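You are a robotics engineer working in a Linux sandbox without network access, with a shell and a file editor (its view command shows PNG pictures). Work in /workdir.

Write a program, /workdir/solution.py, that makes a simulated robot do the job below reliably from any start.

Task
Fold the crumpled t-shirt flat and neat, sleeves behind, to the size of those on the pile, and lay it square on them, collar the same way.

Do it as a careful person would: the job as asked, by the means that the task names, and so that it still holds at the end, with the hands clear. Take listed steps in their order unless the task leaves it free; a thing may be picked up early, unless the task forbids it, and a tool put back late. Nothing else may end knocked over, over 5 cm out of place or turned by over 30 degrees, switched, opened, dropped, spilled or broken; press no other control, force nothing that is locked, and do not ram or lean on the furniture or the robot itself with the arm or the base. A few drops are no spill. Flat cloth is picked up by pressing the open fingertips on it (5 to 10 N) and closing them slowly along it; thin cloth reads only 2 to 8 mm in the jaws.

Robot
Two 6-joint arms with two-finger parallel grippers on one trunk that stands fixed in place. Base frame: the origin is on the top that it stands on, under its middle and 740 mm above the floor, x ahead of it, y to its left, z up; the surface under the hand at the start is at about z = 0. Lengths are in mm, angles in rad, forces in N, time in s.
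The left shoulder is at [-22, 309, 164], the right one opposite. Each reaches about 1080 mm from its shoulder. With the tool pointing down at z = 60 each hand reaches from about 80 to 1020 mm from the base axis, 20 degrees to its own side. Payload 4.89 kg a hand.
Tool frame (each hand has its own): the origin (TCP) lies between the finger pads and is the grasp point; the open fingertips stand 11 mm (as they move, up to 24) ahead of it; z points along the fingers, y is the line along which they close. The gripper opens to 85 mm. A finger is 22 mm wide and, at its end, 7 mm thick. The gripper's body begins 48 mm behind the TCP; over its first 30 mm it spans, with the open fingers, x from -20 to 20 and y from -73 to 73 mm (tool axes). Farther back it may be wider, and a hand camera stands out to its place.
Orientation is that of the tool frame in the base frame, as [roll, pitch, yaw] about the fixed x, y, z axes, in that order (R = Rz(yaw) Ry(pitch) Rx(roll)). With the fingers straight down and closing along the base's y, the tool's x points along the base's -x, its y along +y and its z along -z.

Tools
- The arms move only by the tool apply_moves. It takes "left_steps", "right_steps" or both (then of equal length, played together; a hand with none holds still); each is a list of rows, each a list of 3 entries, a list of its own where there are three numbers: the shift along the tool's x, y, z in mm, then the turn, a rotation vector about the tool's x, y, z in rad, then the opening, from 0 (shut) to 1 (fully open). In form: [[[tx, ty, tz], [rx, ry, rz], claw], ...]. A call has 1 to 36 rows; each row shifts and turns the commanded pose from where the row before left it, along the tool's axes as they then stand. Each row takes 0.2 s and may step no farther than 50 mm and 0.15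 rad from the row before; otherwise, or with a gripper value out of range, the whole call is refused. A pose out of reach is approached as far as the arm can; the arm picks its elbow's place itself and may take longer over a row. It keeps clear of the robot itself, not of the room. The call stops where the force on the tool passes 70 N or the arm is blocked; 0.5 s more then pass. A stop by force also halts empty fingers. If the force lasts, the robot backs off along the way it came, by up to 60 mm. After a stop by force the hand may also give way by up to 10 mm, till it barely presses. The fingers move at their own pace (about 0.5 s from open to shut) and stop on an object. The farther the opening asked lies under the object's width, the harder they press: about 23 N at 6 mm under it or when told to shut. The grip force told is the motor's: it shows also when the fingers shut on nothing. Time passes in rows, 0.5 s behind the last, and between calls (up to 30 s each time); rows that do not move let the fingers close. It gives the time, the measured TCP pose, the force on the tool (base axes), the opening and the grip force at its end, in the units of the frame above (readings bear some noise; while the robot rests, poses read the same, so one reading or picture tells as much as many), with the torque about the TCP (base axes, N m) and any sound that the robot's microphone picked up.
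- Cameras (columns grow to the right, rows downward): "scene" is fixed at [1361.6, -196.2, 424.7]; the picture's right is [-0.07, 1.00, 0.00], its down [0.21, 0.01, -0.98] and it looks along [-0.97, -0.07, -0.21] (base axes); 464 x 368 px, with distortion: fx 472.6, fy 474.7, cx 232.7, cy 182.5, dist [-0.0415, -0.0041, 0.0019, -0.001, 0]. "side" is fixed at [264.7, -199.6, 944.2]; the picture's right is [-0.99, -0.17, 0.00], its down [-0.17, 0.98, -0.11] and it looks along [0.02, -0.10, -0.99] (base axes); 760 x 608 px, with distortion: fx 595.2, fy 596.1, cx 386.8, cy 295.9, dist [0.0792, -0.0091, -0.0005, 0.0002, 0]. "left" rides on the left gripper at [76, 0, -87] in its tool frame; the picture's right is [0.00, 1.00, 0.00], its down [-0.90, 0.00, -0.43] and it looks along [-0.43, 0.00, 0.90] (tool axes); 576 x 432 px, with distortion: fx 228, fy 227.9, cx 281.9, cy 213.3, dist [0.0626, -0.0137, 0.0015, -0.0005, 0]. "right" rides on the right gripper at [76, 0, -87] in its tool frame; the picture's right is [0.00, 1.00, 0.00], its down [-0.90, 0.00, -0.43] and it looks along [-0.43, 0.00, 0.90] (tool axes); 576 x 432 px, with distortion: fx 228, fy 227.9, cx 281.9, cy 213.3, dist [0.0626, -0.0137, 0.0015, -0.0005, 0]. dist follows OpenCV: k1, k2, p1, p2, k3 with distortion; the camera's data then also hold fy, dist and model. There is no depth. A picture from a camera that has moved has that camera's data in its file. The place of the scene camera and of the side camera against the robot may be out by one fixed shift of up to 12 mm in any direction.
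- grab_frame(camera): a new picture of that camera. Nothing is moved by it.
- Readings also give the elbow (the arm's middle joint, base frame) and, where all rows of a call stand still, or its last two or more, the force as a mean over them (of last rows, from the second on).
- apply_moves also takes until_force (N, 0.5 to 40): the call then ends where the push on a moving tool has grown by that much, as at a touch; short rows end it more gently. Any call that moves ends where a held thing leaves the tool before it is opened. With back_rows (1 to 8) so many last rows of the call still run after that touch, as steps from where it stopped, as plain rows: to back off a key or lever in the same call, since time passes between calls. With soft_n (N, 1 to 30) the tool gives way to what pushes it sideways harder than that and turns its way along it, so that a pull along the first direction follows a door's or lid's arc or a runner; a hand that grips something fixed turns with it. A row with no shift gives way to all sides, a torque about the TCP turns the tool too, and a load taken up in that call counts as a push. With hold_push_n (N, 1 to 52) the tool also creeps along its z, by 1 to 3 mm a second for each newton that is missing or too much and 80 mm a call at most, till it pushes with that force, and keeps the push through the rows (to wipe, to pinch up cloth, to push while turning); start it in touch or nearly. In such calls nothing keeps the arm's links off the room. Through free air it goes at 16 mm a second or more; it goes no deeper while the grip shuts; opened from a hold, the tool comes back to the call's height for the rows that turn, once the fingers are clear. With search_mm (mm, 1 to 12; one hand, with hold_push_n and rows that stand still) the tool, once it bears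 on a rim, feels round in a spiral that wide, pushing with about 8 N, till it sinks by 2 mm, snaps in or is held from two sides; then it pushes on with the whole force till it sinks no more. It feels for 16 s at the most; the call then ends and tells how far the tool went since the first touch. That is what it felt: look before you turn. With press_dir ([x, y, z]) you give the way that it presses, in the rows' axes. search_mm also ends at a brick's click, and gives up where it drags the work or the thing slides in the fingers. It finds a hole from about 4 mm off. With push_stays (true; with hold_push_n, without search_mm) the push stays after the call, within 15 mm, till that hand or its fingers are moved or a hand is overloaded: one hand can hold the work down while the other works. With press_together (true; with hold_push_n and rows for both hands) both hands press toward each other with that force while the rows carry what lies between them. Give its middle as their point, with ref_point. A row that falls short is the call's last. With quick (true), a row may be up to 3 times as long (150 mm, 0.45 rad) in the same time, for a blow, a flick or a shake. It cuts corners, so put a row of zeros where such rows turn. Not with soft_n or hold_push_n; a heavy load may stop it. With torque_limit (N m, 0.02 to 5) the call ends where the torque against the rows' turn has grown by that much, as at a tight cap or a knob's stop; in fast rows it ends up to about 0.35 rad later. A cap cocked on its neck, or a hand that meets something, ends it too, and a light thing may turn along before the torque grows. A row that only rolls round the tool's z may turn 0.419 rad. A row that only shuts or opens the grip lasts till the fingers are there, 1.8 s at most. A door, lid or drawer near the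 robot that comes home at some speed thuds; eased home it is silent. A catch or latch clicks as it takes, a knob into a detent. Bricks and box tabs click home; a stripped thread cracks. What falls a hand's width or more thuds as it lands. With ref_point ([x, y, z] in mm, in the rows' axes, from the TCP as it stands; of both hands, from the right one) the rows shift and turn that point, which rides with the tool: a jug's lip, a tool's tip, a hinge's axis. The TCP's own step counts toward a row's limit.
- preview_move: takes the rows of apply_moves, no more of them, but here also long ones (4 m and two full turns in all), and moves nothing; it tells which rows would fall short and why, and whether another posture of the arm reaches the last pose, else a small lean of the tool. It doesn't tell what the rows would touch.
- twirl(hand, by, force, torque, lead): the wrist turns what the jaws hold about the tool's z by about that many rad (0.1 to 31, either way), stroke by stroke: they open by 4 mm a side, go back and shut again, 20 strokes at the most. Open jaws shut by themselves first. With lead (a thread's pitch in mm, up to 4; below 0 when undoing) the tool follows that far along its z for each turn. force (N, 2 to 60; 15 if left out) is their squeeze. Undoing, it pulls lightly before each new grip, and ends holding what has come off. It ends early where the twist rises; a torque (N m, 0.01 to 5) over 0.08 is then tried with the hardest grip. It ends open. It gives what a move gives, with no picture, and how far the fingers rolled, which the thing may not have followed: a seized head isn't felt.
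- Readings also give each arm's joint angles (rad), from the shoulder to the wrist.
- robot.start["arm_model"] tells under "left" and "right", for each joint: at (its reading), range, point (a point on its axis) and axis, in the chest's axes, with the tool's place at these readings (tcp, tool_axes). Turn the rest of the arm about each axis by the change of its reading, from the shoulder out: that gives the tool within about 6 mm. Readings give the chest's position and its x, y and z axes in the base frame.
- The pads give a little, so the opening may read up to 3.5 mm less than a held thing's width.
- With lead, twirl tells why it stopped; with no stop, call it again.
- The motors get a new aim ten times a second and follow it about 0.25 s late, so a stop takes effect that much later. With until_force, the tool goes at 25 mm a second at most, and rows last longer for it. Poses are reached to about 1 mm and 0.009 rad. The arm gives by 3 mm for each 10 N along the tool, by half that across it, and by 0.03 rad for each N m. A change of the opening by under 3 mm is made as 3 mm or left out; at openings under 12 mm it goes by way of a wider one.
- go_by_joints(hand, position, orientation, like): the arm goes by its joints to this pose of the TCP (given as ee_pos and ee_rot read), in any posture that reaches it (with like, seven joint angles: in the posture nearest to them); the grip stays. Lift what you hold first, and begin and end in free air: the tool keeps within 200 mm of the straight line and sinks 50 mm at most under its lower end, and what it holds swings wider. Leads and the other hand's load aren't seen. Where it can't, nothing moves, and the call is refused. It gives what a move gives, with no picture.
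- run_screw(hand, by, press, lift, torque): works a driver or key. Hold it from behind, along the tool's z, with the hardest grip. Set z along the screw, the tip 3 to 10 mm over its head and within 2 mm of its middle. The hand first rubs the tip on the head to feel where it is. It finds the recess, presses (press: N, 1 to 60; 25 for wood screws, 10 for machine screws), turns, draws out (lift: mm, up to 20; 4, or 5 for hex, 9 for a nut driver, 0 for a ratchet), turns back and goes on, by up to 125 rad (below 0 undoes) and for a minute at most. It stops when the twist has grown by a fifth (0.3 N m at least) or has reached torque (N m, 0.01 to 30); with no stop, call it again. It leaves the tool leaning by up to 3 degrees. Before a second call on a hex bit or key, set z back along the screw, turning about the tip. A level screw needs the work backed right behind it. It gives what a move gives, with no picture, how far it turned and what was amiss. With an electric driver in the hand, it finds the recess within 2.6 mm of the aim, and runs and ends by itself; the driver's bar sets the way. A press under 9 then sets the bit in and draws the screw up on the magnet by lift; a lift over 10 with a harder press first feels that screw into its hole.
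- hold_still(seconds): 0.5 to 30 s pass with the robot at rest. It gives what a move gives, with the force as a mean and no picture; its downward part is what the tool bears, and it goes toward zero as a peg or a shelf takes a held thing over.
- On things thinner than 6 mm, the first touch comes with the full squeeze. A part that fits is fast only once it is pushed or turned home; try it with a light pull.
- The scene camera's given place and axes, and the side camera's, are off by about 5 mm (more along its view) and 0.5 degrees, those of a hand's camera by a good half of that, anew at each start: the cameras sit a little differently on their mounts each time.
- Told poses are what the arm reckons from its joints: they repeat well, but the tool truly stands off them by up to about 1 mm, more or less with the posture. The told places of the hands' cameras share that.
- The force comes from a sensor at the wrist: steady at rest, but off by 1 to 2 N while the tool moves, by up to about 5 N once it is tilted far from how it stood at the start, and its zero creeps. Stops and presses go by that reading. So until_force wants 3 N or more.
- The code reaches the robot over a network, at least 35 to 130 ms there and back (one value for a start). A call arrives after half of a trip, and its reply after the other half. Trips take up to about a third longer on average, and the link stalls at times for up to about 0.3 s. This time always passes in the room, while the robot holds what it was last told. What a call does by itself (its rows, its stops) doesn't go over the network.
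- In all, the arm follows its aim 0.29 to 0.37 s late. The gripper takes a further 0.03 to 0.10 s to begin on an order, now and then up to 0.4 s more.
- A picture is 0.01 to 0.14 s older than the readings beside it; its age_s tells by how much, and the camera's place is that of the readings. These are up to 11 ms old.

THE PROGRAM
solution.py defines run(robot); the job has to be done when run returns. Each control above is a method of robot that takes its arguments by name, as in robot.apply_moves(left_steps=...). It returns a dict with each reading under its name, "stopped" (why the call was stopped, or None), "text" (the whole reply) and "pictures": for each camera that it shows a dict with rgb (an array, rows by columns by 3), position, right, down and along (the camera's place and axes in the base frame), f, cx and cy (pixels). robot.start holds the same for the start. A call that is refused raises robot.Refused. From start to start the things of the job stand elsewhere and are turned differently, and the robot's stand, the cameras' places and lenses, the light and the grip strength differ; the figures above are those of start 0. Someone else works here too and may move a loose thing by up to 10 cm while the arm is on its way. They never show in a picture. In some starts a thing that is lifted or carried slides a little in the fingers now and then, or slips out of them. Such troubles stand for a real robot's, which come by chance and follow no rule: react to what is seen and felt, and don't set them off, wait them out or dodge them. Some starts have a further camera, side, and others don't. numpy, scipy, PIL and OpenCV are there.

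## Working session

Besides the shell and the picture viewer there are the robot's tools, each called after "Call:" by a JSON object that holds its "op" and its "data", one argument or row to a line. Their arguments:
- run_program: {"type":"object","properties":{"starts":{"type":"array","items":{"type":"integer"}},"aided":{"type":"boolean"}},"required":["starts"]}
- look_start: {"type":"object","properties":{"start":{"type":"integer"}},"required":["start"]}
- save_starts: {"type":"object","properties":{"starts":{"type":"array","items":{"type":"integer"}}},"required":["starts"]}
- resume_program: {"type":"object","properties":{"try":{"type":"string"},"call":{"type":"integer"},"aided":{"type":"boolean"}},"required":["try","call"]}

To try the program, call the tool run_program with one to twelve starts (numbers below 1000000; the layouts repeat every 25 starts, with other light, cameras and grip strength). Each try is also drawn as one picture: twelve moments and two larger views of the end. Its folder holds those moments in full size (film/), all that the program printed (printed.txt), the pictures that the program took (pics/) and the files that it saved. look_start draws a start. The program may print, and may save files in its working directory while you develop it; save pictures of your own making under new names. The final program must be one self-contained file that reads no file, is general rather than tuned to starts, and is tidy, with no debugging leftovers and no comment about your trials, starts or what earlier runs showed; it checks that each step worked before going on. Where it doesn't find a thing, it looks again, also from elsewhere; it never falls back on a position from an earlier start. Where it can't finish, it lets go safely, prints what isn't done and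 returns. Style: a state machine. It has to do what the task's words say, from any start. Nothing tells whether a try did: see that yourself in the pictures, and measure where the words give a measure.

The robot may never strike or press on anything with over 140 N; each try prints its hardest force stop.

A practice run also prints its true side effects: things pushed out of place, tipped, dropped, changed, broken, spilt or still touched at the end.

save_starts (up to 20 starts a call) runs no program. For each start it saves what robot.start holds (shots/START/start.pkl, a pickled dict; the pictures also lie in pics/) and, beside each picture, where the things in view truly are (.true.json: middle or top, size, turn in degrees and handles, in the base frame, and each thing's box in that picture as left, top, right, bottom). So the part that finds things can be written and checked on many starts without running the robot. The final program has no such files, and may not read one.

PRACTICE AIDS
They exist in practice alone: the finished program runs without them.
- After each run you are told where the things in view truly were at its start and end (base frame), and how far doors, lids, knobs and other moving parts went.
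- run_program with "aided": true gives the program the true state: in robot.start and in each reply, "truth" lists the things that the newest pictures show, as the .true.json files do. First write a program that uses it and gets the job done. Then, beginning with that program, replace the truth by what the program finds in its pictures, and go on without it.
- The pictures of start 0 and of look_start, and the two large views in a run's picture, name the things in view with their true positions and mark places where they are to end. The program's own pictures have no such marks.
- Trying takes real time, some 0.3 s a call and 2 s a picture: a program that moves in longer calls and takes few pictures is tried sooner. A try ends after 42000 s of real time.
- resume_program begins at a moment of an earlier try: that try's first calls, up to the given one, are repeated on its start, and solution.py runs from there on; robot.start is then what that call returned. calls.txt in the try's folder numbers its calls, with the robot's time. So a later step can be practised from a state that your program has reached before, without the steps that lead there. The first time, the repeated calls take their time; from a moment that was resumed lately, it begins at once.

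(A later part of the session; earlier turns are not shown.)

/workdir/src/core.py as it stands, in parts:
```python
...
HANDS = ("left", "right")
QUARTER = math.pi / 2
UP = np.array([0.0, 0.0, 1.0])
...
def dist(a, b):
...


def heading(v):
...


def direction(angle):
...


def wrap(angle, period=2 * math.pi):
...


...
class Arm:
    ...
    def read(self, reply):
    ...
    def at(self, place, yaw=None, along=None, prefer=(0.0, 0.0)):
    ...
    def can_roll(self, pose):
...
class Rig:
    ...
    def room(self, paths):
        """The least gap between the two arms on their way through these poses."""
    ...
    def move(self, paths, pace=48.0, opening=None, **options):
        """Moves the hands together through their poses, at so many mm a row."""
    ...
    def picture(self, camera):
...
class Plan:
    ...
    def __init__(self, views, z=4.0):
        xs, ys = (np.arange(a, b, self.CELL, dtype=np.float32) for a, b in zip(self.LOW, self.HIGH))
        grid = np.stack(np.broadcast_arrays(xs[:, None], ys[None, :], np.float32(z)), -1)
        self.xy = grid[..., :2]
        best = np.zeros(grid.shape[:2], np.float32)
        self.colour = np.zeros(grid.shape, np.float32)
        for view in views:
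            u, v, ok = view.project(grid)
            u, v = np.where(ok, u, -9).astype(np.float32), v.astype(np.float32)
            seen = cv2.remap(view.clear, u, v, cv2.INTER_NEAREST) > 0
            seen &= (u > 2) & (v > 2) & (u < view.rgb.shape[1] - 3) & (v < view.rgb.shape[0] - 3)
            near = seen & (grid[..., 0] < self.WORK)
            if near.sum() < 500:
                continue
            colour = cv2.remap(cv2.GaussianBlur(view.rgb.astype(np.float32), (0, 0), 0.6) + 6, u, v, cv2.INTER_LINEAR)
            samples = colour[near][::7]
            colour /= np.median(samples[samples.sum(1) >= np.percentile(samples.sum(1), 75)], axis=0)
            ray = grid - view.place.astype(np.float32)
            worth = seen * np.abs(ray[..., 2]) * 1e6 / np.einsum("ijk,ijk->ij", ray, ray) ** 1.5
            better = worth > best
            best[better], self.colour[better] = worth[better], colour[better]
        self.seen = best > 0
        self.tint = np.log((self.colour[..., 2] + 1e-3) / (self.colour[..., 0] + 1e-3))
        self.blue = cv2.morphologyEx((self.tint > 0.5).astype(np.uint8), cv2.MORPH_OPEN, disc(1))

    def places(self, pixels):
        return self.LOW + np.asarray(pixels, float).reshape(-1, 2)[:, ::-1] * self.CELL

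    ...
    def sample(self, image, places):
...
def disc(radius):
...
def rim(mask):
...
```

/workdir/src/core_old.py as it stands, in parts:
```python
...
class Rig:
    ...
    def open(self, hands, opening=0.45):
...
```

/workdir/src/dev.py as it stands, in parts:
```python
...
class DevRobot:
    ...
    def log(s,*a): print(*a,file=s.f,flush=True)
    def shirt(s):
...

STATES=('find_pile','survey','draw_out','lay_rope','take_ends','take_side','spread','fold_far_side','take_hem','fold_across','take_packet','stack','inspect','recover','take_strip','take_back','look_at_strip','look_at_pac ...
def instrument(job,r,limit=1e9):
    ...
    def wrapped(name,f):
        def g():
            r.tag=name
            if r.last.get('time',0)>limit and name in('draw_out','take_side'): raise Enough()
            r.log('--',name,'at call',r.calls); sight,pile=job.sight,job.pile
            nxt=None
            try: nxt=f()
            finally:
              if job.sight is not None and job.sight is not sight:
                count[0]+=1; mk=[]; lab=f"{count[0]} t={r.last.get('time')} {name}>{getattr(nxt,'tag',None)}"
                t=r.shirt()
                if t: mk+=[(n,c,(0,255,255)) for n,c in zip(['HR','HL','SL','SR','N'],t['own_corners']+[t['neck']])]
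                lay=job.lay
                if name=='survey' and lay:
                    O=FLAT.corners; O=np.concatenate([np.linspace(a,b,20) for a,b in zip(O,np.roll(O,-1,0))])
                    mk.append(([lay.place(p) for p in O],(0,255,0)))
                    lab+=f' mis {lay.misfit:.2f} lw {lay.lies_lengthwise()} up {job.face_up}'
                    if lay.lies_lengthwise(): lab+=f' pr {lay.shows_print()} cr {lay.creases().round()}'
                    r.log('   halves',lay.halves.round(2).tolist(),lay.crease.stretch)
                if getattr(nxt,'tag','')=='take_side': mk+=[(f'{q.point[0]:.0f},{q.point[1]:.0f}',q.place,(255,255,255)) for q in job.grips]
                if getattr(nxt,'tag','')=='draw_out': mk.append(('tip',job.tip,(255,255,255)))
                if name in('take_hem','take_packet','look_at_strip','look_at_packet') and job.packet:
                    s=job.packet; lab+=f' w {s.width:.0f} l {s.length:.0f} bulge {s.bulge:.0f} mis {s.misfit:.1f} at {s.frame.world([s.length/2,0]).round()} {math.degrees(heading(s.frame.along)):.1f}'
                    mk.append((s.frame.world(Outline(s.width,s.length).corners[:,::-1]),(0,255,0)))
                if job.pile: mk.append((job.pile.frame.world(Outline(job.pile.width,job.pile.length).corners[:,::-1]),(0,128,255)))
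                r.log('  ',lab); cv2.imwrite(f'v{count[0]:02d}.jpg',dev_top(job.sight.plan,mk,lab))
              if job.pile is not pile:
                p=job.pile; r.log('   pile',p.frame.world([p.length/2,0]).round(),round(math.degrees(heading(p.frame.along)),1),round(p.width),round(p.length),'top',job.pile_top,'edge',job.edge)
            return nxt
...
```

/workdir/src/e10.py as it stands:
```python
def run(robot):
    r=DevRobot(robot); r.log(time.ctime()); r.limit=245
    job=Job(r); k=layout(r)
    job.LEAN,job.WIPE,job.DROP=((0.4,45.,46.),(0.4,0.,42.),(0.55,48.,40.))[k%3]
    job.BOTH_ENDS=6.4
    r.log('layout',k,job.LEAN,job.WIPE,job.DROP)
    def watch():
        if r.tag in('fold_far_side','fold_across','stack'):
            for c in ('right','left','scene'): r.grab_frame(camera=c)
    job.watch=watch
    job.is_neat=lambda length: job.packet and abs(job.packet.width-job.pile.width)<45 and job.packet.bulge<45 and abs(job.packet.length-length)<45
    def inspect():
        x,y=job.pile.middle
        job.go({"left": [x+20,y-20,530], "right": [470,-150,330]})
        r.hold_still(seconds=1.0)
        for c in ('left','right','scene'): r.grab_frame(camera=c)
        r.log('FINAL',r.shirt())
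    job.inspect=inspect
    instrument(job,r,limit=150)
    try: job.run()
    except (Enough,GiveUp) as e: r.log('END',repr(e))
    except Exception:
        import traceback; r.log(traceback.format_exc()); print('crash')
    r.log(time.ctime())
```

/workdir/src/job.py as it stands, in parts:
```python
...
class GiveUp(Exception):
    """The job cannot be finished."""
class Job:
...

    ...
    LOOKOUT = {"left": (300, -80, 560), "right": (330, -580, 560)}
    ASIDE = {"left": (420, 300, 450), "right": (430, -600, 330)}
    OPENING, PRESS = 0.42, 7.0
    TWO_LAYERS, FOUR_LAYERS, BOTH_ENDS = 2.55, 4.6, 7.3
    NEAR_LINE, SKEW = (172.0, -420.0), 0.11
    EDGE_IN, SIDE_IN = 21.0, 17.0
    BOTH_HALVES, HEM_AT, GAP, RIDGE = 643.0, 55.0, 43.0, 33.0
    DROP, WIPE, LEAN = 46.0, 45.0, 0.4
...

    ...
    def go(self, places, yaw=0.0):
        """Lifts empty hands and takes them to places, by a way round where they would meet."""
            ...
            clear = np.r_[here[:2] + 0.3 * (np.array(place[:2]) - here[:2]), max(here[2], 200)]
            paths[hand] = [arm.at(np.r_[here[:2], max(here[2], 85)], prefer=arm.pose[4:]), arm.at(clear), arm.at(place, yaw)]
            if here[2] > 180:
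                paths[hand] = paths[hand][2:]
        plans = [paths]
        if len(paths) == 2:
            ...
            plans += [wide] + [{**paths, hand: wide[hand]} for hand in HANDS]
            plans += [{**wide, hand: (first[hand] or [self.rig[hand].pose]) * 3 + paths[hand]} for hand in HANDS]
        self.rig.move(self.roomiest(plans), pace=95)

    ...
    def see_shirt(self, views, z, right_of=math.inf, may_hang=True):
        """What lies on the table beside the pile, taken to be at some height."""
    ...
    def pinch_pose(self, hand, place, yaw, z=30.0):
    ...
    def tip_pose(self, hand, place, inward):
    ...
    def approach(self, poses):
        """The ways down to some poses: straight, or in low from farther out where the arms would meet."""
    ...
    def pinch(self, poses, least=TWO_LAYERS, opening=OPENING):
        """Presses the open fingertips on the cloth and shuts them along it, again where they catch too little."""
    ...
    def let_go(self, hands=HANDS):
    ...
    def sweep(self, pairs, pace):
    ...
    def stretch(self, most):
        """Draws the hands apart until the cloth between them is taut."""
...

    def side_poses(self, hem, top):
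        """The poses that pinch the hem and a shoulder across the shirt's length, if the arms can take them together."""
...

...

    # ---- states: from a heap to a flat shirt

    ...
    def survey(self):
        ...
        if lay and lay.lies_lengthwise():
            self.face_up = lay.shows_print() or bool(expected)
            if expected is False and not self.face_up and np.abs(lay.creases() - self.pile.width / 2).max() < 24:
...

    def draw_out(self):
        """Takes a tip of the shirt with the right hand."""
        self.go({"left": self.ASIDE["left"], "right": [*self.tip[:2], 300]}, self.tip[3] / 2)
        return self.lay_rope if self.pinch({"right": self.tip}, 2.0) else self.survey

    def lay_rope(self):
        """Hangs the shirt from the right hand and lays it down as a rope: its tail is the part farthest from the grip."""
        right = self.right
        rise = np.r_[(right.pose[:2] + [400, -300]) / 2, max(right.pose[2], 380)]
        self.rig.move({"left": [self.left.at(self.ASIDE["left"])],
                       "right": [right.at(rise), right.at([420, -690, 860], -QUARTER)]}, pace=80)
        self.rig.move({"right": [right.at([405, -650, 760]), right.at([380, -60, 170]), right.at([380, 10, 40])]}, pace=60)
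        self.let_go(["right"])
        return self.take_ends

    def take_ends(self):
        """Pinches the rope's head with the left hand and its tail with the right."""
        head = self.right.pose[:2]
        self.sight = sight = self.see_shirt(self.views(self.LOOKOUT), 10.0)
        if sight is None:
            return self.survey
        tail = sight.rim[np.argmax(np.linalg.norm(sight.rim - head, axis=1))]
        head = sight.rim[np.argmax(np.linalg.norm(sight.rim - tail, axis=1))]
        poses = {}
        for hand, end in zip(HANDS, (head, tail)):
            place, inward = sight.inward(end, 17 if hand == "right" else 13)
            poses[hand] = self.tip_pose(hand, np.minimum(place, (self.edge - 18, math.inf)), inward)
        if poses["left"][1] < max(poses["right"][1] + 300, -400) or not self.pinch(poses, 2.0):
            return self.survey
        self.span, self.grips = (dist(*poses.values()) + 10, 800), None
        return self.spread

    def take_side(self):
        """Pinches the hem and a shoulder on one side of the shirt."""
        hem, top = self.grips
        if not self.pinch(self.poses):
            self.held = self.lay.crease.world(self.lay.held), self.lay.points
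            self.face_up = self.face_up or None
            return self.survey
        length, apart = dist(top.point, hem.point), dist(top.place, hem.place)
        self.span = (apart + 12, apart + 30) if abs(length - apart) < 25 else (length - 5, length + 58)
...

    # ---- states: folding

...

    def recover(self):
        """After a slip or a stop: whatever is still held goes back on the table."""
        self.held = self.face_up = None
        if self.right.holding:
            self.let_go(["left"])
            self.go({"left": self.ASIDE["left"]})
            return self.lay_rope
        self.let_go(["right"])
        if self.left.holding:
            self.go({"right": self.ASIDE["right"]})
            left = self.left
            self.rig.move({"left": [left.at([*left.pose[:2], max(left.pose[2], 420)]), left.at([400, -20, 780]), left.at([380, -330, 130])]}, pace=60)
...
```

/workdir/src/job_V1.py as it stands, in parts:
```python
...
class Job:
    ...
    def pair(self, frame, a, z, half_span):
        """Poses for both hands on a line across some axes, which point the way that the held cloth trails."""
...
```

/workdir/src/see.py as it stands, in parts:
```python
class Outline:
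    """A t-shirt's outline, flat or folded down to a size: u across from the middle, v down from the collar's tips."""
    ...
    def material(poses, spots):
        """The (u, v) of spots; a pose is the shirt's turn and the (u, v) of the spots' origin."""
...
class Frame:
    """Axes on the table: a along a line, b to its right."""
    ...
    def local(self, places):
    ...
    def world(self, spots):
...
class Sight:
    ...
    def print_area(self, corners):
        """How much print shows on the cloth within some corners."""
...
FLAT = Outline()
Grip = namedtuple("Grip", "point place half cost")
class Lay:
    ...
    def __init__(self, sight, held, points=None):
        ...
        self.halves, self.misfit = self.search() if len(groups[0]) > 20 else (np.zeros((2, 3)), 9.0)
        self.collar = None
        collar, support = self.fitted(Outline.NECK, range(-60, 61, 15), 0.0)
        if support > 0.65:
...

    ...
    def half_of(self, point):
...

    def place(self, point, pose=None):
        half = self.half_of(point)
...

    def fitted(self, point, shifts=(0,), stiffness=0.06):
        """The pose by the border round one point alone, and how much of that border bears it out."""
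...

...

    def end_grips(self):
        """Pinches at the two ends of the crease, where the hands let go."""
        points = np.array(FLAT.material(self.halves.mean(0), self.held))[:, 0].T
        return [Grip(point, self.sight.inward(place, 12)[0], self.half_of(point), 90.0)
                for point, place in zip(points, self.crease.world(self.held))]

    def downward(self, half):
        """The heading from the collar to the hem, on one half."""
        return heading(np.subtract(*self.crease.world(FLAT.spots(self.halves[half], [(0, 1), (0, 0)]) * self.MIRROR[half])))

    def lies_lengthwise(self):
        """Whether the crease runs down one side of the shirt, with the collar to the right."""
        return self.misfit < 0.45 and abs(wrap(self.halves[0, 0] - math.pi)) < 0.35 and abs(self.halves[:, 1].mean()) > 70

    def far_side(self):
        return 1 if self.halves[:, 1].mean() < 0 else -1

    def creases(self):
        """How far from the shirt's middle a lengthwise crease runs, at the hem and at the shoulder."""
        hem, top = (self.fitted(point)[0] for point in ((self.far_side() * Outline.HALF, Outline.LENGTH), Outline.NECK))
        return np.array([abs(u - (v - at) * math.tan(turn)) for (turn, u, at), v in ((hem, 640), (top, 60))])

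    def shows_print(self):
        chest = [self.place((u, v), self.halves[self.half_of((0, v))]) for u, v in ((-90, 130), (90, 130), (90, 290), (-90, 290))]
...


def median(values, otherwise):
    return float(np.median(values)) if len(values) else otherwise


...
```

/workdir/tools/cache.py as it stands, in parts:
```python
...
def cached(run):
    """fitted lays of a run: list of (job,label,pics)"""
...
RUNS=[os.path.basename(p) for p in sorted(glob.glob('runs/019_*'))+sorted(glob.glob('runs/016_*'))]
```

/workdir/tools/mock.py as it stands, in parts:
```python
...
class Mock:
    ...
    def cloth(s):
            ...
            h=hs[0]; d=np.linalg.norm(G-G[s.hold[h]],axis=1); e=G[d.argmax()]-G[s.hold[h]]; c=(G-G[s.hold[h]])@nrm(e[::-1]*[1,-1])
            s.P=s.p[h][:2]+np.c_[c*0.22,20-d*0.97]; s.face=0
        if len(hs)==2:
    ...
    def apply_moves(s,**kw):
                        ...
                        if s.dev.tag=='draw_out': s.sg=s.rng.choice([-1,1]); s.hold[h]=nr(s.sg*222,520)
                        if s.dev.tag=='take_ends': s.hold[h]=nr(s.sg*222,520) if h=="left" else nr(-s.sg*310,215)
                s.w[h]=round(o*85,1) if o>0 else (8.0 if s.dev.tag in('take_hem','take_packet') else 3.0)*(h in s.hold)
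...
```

```bash
cd /workdir; cp src/job.py src/job_X.py; python3 - <<'E'
import re
def sub(path,a,b,cnt=1):
    s=open(path).read(); assert a in s,a; open(path,'w').write(s.replace(a,b,cnt))
def between(path,a,b,new):
    s=open(path).read(); i=s.index(a); j=s.index(b,i); open(path,'w').write(s[:i]+new+s[j:])
sub('src/core.py','''        self.blue = cv2.morphologyEx((self.tint > 0.5).astype(np.uint8), cv2.MORPH_OPEN, disc(1))
''','''        self.blue = cv2.morphologyEx((self.tint > 0.5).astype(np.uint8), cv2.MORPH_OPEN, disc(1))
        sharp, soft = (cv2.GaussianBlur(self.colour.mean(2), (0, 0), size) + 1e-3 for size in (0.6, 3.0))
        self.grain = np.clip(sharp / soft - 1, -0.025, 0.025)
''')
S='src/see.py'
between(S,'    def end_grips(self):','    def downward','''    def end_grips(self):
        """Pinches at the two ends of the crease, where the hands let go: they belong to neither half."""
        points = np.array(FLAT.material(self.halves.mean(0), self.held))[:, 0].T
        return [Grip(point, self.sight.inward(place, 12)[0], None, 90.0) for point, place in zip(points, self.crease.world(self.held))]

    def upper_half(self):
        """The half along which the weave's stripes run where both halves overlap."""
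        plan, on = self.sight.plan, (self.sight.gap < -10) & self.sight.plan.seen
        on[::2] = False
        spots, grain = self.crease.local(plan.xy[on][:30000]), plan.grain[on][:30000]
        points = [np.array(FLAT.material(pose, spots * mirror))[:, 0] for pose, mirror in zip(self.halves, self.MIRROR)]
        both = np.all([FLAT.outside(u, v)[0] < -15 for u, v in points], axis=0)
        stripes = [np.unique(u[both] // 2.5 + 1000 * (v[both] // 60), return_inverse=True)[1] for u, v in points]
        return int(np.argmax([(np.bincount(stripe, grain[both]) ** 2 / np.bincount(stripe)).sum() for stripe in stripes]))

    def is_buried(self, first, second):
        """Whether the upper half lies far across the line between two grips on the lower one."""
        corners = [self.place(corner) for corner in FLAT.corners if self.half_of(corner) == self.upper]
        beyond = Frame(second.place, first.place - second.place).local(corners)[:, 1]
        return self.upper not in (first.half, second.half) and beyond.max(initial=0) > 170

''')
between(S,'    def shows_print(self):','def median','''    def shows_front(self):
        """Whether the print or the deep curve of the front's neck band is to be seen."""
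        half = self.half_of(Outline.NECK)
        pose = self.halves[half] if self.collar is None else self.collar
        turns = np.linspace(-0.5, 1.05, 30) * self.far_side()
        band = np.concatenate([np.c_[wide * np.sin(turns), 5 + deep * np.cos(turns)] for wide, deep in ((84, 90), (66, 70))])
        darkness = max(-self.sight.plan.sample(self.sight.plan.grain, self.on_half(half, pose, band + shift)).mean()
                       for shift in np.mgrid[-6:7:3, -10:11:2].reshape(2, -1).T)
        chest = self.on_half(half, pose, [(-110, 140), (110, 140), (110, 240), (-110, 240)])
        self.darkness = darkness
        return darkness > 0.0075 or self.sight.print_area(chest) > 100


''')
between(S,'    def place(self, point, pose=None):','    def fitted','''    def on_half(self, half, pose, points):
        return self.crease.world(FLAT.spots(pose, points) * self.MIRROR[half])

    def place(self, point, pose=None):
        half = self.half_of(point)
        return self.on_half(half, self.halves[half] if pose is None else pose, point)[0]

''')
sub(S,'''        return heading(np.subtract(*self.crease.world(FLAT.spots(self.halves[half], [(0, 1), (0, 0)]) * self.MIRROR[half])))''',
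'''        return heading(np.subtract(*self.on_half(half, self.halves[half], [(0, 1), (0, 0)])))''')
sub(S,'''        self.collar = None
''','''        self.upper, self.collar = self.upper_half(), None
''')
J='src/job.py'
sub(J,'''            paths[hand] = [arm.at(np.r_[here[:2], max(here[2], 85)], prefer=arm.pose[4:]), arm.at(clear), arm.at(place, yaw)]
            if here[2] > 180:
                paths[hand] = paths[hand][2:]
''','''            lifted = arm.at(here + 75 * UP, prefer=arm.pose[4:])
            paths[hand] = [lifted, lifted, arm.at(clear), arm.at(place, yaw)] if here[2] < 180 else [arm.at(place, yaw)]
''')
sub(J,"(first[hand] or [self.rig[hand].pose]) * 3 + paths[hand]","(first[hand] or [self.rig[hand].pose]) * 2 + paths[hand]")
between(J,'    def side_poses','    # ---- states: from a heap','''    def can_pinch(self, hand, pose):
        """Whether a hand reaches a place on the table with both fingertips level."""
        lean = pose[4:]
        return (pose[0] < self.edge - 18 and dist(pose, (0, 0)) > 170 and (pose[1] > -400 if hand == "left" else pose[1] < 160)
                and np.linalg.norm(lean) < 0.62 and abs(lean @ direction(pose[3] + QUARTER)) < 0.1 and self.rig[hand].can_roll(pose))

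    def side_poses(self, hem, top):
        """The poses that pinch the hem and a shoulder across the shirt's length, if the arms can take them together."""
        if dist(top.place, hem.place) < 200 or hem.place[1] < top.place[1] or self.lay.is_buried(hem, top):
            return None
        poses = {}
        for hand, grip, other in zip(HANDS, (hem, top), (top, hem)):
            downward = self.lay.downward(other.half or 0 if grip.half is None else grip.half)
            poses[hand] = self.pinch_pose(hand, grip.place, np.clip(wrap(downward - QUARTER), -1.5, 1.5) - QUARTER)
        reached = all(self.can_pinch(hand, pose) for hand, pose in poses.items())
        return poses if reached and self.rig.room(self.approach(poses)) > 25 else None

    def choose_side(self):
        """Picks the best pinches on one shoulder and on the hem below it: on the line of the fold, if it lies open."""
        lay, fold, pairs = self.lay, self.pile.width / 2 + 3, []
        lengthwise = lay.lies_lengthwise()
        for side in (1, -1):
            tops = [(u, Outline.top(u) + self.EDGE_IN) for u in (fold, fold - 22, fold - 40, 175, 205, 230, 260, 300)]
            hems = [(u, Outline.LENGTH - self.EDGE_IN) for u in (216, 200, 180, fold, fold - 22, fold - 50)] + [(216, v) for v in (600, 560, 520)]
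            tops, hems = ([grip for grip in (lay.grip(np.array([side * u, v])) for u, v in points) if grip] for points in (tops, hems))
            for grip in [] if lengthwise else lay.end_grips():
                u, v = grip.point * [side, 1]
                if u > 150 and v > 470:
                    hems.append(grip)
                elif u > 100 and v < Outline.top(u) + 50:
                    tops.append(grip)
            near = 0 if not lengthwise or side == lay.far_side() else 12 if self.face_up else 100
            for top in tops:
                for hem in hems:
                    best = np.array([fold if lengthwise else 216, Outline.LENGTH - self.EDGE_IN])
                    off = abs(abs(top.point[0]) - fold) + np.abs(best - np.abs(hem.point)).sum()
                    pairs.append(((top.cost + hem.cost) * (0.2 if lengthwise else 1.0) + 0.6 * off + near, hem, top))
        for _, hem, top in sorted(pairs, key=lambda pair: pair[0]):
            self.grips, self.poses = (hem, top), self.side_poses(hem, top)
            if self.poses:
                return True
        return False

    def choose_tip(self):
        """Picks where to draw the shirt out by: a corner of its hem if one shows, else what sticks out most."""
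        sight, corners = self.sight, []
        if self.lay and self.lay.misfit < 0.62:
            grips = [self.lay.grip(np.array([u, Outline.LENGTH - 12])) for u in (12 - Outline.HALF, Outline.HALF - 12)]
            corners = [grip.place for grip in sorted(filter(None, grips), key=lambda grip: grip.cost)]
        reach = self.lay.crease.local(sight.rim)[:, 1] if self.lay else np.linalg.norm(sight.rim - sight.middle, axis=1)
        for places in (corners, sight.rim[np.argsort(-reach)][::12]):
            for hand in HANDS:
                for place in places:
                    self.tip = hand, self.tip_pose(hand, *sight.inward(place, 19 if self.lay else 26))
                    if self.can_pinch(*self.tip):
                        return
        raise GiveUp("the shirt lies out of reach")

''')
sub(J,'lay.shows_print()','lay.shows_front()')
between(J,'    def draw_out','    # ---- states: folding','''    def draw_out(self):
        """Takes a tip of the shirt."""
        hand, pose = self.tip
        self.go({**self.ASIDE, hand: [*pose[:2], 300]}, pose[3] / 2)
        if not self.pinch({hand: pose}, 2.0):
            return self.survey
        return self.lay_rope if hand == "left" else self.fetch

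    def hang(self, arm, place):
        """Lifts the shirt clear of the table by one hand, the other hand standing aside."""
        paths = {hand: [self.rig[hand].at(self.ASIDE[hand])] for hand in HANDS}
        paths[arm.name] = [arm.at([*(arm.pose[:2] + place) / 2, max(arm.pose[2], 380)]), arm.at([*place, 860], -QUARTER)]
        self.rig.move(paths, pace=80)

    def fetch(self):
        """The right hand lays what it holds where the left hand reaches it."""
        self.hang(self.right, (420, -690))
        self.rig.move({"right": [self.right.at(place) for place in ([405, -650, 760], [380, -60, 170], [380, -20, 40])]}, pace=60)
        self.let_go(["right"])
        return self.survey

    def lay_rope(self):
        """Hangs the shirt from the left hand and lowers its tail, the part farthest from the grip, on the table."""
        self.hang(self.left, (440, -200))
        way = ([430, -145, 760], [330, 70, 510], [315, 80, 420])
        self.rig.move({"left": [self.left.at(place) for place in way], "right": [self.right.pose, self.right.at([380, -470, 500], 0.0)]}, pace=60)
        return self.take_tail

    def take_tail(self):
        """Pinches that tail with the right hand."""
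        head = self.left.pose
        self.sight = sight = self.see_shirt([self.rig.picture("right")], 10.0, right_of=head[1] - 20)
        if sight is None:
            return self.recover
        place, inward = sight.inward(sight.rim[np.argmax(np.linalg.norm(sight.rim - head[:2], axis=1))], 17)
        if not self.pinch({"right": self.tip_pose("right", np.minimum(place, (self.edge - 18, math.inf)), inward)}, 2.0):
            return self.recover
        self.span, self.grips = (min(dist(place, head) + head[2] - 100, 660), 800), None
        return self.spread

    def take_side(self):
        """Pinches the hem and a shoulder on one side of the shirt."""
        lay, (hem, top) = self.lay, self.grips
        turns_over = self.face_up is not None and top.point[0] * lay.far_side() > 0
        if not self.pinch(self.poses):
            self.held, self.face_up = (lay.crease.world(lay.held), lay.points), self.face_up or None
            return self.survey
        length, apart = dist(top.point, hem.point), dist(top.place, hem.place)
        self.span = (apart + 12, apart + 30) if abs(length - apart) < 25 else (length - 5, length + 58)
        self.face_up = not self.face_up if turns_over else self.face_up or None
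        return self.spread

    def near_line(self, span):
        """Where the hands let go: the far side's line of fold is to end on the table, the cloth clear of the arm's foot."""
        left, xs = -100.0, np.full(2, 172.0)
        if self.face_up is False:
            left, xs = -130.0, np.array([204.0, 138.0])
        elif self.grips:
            points = np.abs([grip.point for grip in self.grips])
            xs = np.clip(self.edge - 14 - points[:, 0] - self.pile.width / 2, 138, 200)
            left, xs = left + points[0, 1] + self.EDGE_IN - Outline.LENGTH, xs + max(0, 152 - xs.mean())
        return Frame((xs[0], left), (xs[0] - xs[1], span))

    def spread(self):
        """Hangs the shirt from both hands beyond the table's edge, and drags it back over the edge to lie flat."""
        span, most = self.span
        beyond = self.edge + 85
        hung = [np.array([beyond - 30, -350 + way * span / 2, 570]) for way in (1, -1)]
        rise = [arm.at([*(0.75 * arm.pose[:2] + 0.25 * place[:2]), max(arm.pose[2], 260)], 0.75 * arm.pose[3] - 0.25 * QUARTER)
                for arm, place in zip((self.left, self.right), hung)]
        self.sweep([rise, self.lengthwise(*hung)], 75)
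        self.stretch(most)
        span = dist(self.left.pose, self.right.pose)
        line = self.near_line(span)
        ends = line.world([(0, 0), (4 - span, 0)])
        outside = [np.array([beyond, line.world([0, beyond - 300])[0, 1] - back]) for back in (0, span)]
        self.sweep([self.lengthwise(*([*place, 490] for place in outside)),
                    self.lengthwise(*([*(place - [20, 0]), 70] for place in outside)),
                    self.lengthwise(*([*(end + 90 * line.across), 44] for end in ends)),
                    self.lengthwise(*([*(end + 20 * line.across), 38] for end in ends)),
                    self.lengthwise(*([*end, 37] for end in ends))], [70, 70, 42 if self.face_up is False else 52, 24, 10])
        self.let_go()
        self.held = ends, self.grips and np.abs([grip.point for grip in self.grips])
        return self.survey

''')
s=open(J).read(); i=s.index('    def recover(self):')
open(J,'w').write(s[:i]+'''    def recover(self):
        """After a slip or a stop: a hand that still holds the shirt draws it out anew."""
        self.held = self.face_up = None
        hand = next((hand for hand in HANDS if self.rig[hand].holding), None)
        others = [other for other in HANDS if other != hand]
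        self.let_go(others)
        if hand is None:
            return self.survey
        self.go({other: self.ASIDE[other] for other in others})
        return self.lay_rope if hand == "left" else self.fetch
''')
sub(J,'''    NEAR_LINE, SKEW = (172.0, -420.0), 0.11
''','')
sub(J,'''"right": (430, -600, 330)}''','''"right": (430, -620, 330)}''')
D='src/dev.py'
sub(D,"'take_ends',","'take_tail','fetch',")
sub(D,"pr {lay.shows_print()} cr","fr {lay.shows_front()} {lay.darkness*1000:.0f} cr")
sub(D,"('tip',job.tip,","('tip',job.tip[1],")
sub(D,"r.log('   halves',lay.halves.round(2).tolist(),lay.crease.stretch)","r.log('   halves',lay.halves.round(2).tolist(),lay.crease.stretch,'upper',lay.upper,'grips',getattr(nxt,'tag','')=='take_side' and [(g.point.round().tolist(),g.half,round(g.cost)) for g in job.grips])")
M='tools/mock.py'
sub(M,"s.P=s.p[h][:2]+np.c_[c*0.22,20-d*0.97]; s.face=0","s.P=s.p[h][:2]+np.c_[c*0.22+(h=='left')*0.3*np.maximum(d-s.p[h][2],0),20-np.maximum(d-s.p[h][2]+40,0)*0.97]; s.face=0")
sub(M,"""if s.dev.tag=='take_ends': s.hold[h]=nr(s.sg*222,520) if h=="left" else nr(-s.sg*310,215)""","""if s.dev.tag=='take_tail': s.hold[h]=nr(-s.sg*310,215)""")
E
sed -i 's/instrument(job,r,limit=150)/instrument(job,r,limit=135)/; s/r.limit=245/r.limit=235/' src/e10.py
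cat > tools/t18.py <<'E'
exec(open('tools/cache.py').read())
import time
for run in RUNS:
  for job,lab,pics in cached(run):
    lay=job.lay
    if lay.misfit>0.52: continue
    if run[:3]=='016':
        if abs(m.wrap(lay.halves[0,0]))<0.4 and lay.misfit<0.45: lay.shows_front(); print(run[9:]+':'+lab.split()[0],'up True' in lab,'%.1f'%(lay.darkness*1000),end=' | ')
        continue
    t=time.time(); job.face_up=bool(lay.shows_front()) if lay.lies_lengthwise() else None; ok=job.choose_side()
    print(run[9:],lab.split()[0],'mis %.2f'%lay.misfit,'lw',lay.lies_lengthwise(),job.face_up,'%.1f'%(lay.darkness*1000),'upper',lay.upper,ok and [(g.point.round().tolist(),g.place.round().tolist(),g.half,round(g.cost)) for g in job.grips],'%.1fs'%(time.time()-t))
E
python3 tools/t18.py | cut -c1-1500
```

```text
Traceback (most recent call last):
  File "/workdir/tools/t18.py", line 11, in <module>
    print(run[9:],lab.split()[0],'mis %.2f'%lay.misfit,'lw',lay.lies_lengthwise(),job.face_up,'%.1f'%(lay.darkness*1000),'upper',lay.upper,ok and [(g.point.round().tolist(),g.place.round().tolist(),g.half,round(g.cost)) for g in job.grips],'%.1fs'%(time.time()-t))
                                                                                                      ^^^^^^^^^^^^
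AttributeError: 'Lay' object has no attribute 'darkness'
```

```bash
cd /workdir && ls && ls src tools && wc -l src/*.py solution.py && ls -d run* tr* 2>/dev/null | tail -5
```

```text
pics
runs
shots
solution.py
src
start0
tools
view
src:
base0.py
core.py
core_old.py
dev.py
e1.py
e10.py
e2.py
e3.py
e4.py
e5.py
e6.py
e7.py
e8.py
e9.py
job.py
job_P.py
job_P2.py
job_T.py
job_V1.py
job_X.py
see.py
see_V1.py

tools:
cache.py
fin.py
geo.py
kin.py
lays.py
lib.py
mock.py
mock2.py
mock3.py
sheet.py
show.py
t10.py
t11.py
t12.py
t13.py
t14.py
t15.py
t16.py
t17.py
t18.py
t19.py
t20.py
t7.py
t8.py
t9.py
vs.py
vv.py
z.py
    59 src/base0.py
   352 src/core.py
   298 src/core_old.py
    97 src/dev.py
    16 src/e1.py
    25 src/e10.py
    34 src/e2.py
    18 src/e3.py
   104 src/e4.py
    22 src/e5.py
    25 src/e6.py
    24 src/e7.py
    35 src/e8.py
    23 src/e9.py
   482 src/job.py
   444 src/job_P.py
   439 src/job_P2.py
   465 src/job_T.py
   471 src/job_V1.py
   461 src/job_X.py
   298 src/see.py
   253 src/see_V1.py
  1205 solution.py
  5650 total
runs
```

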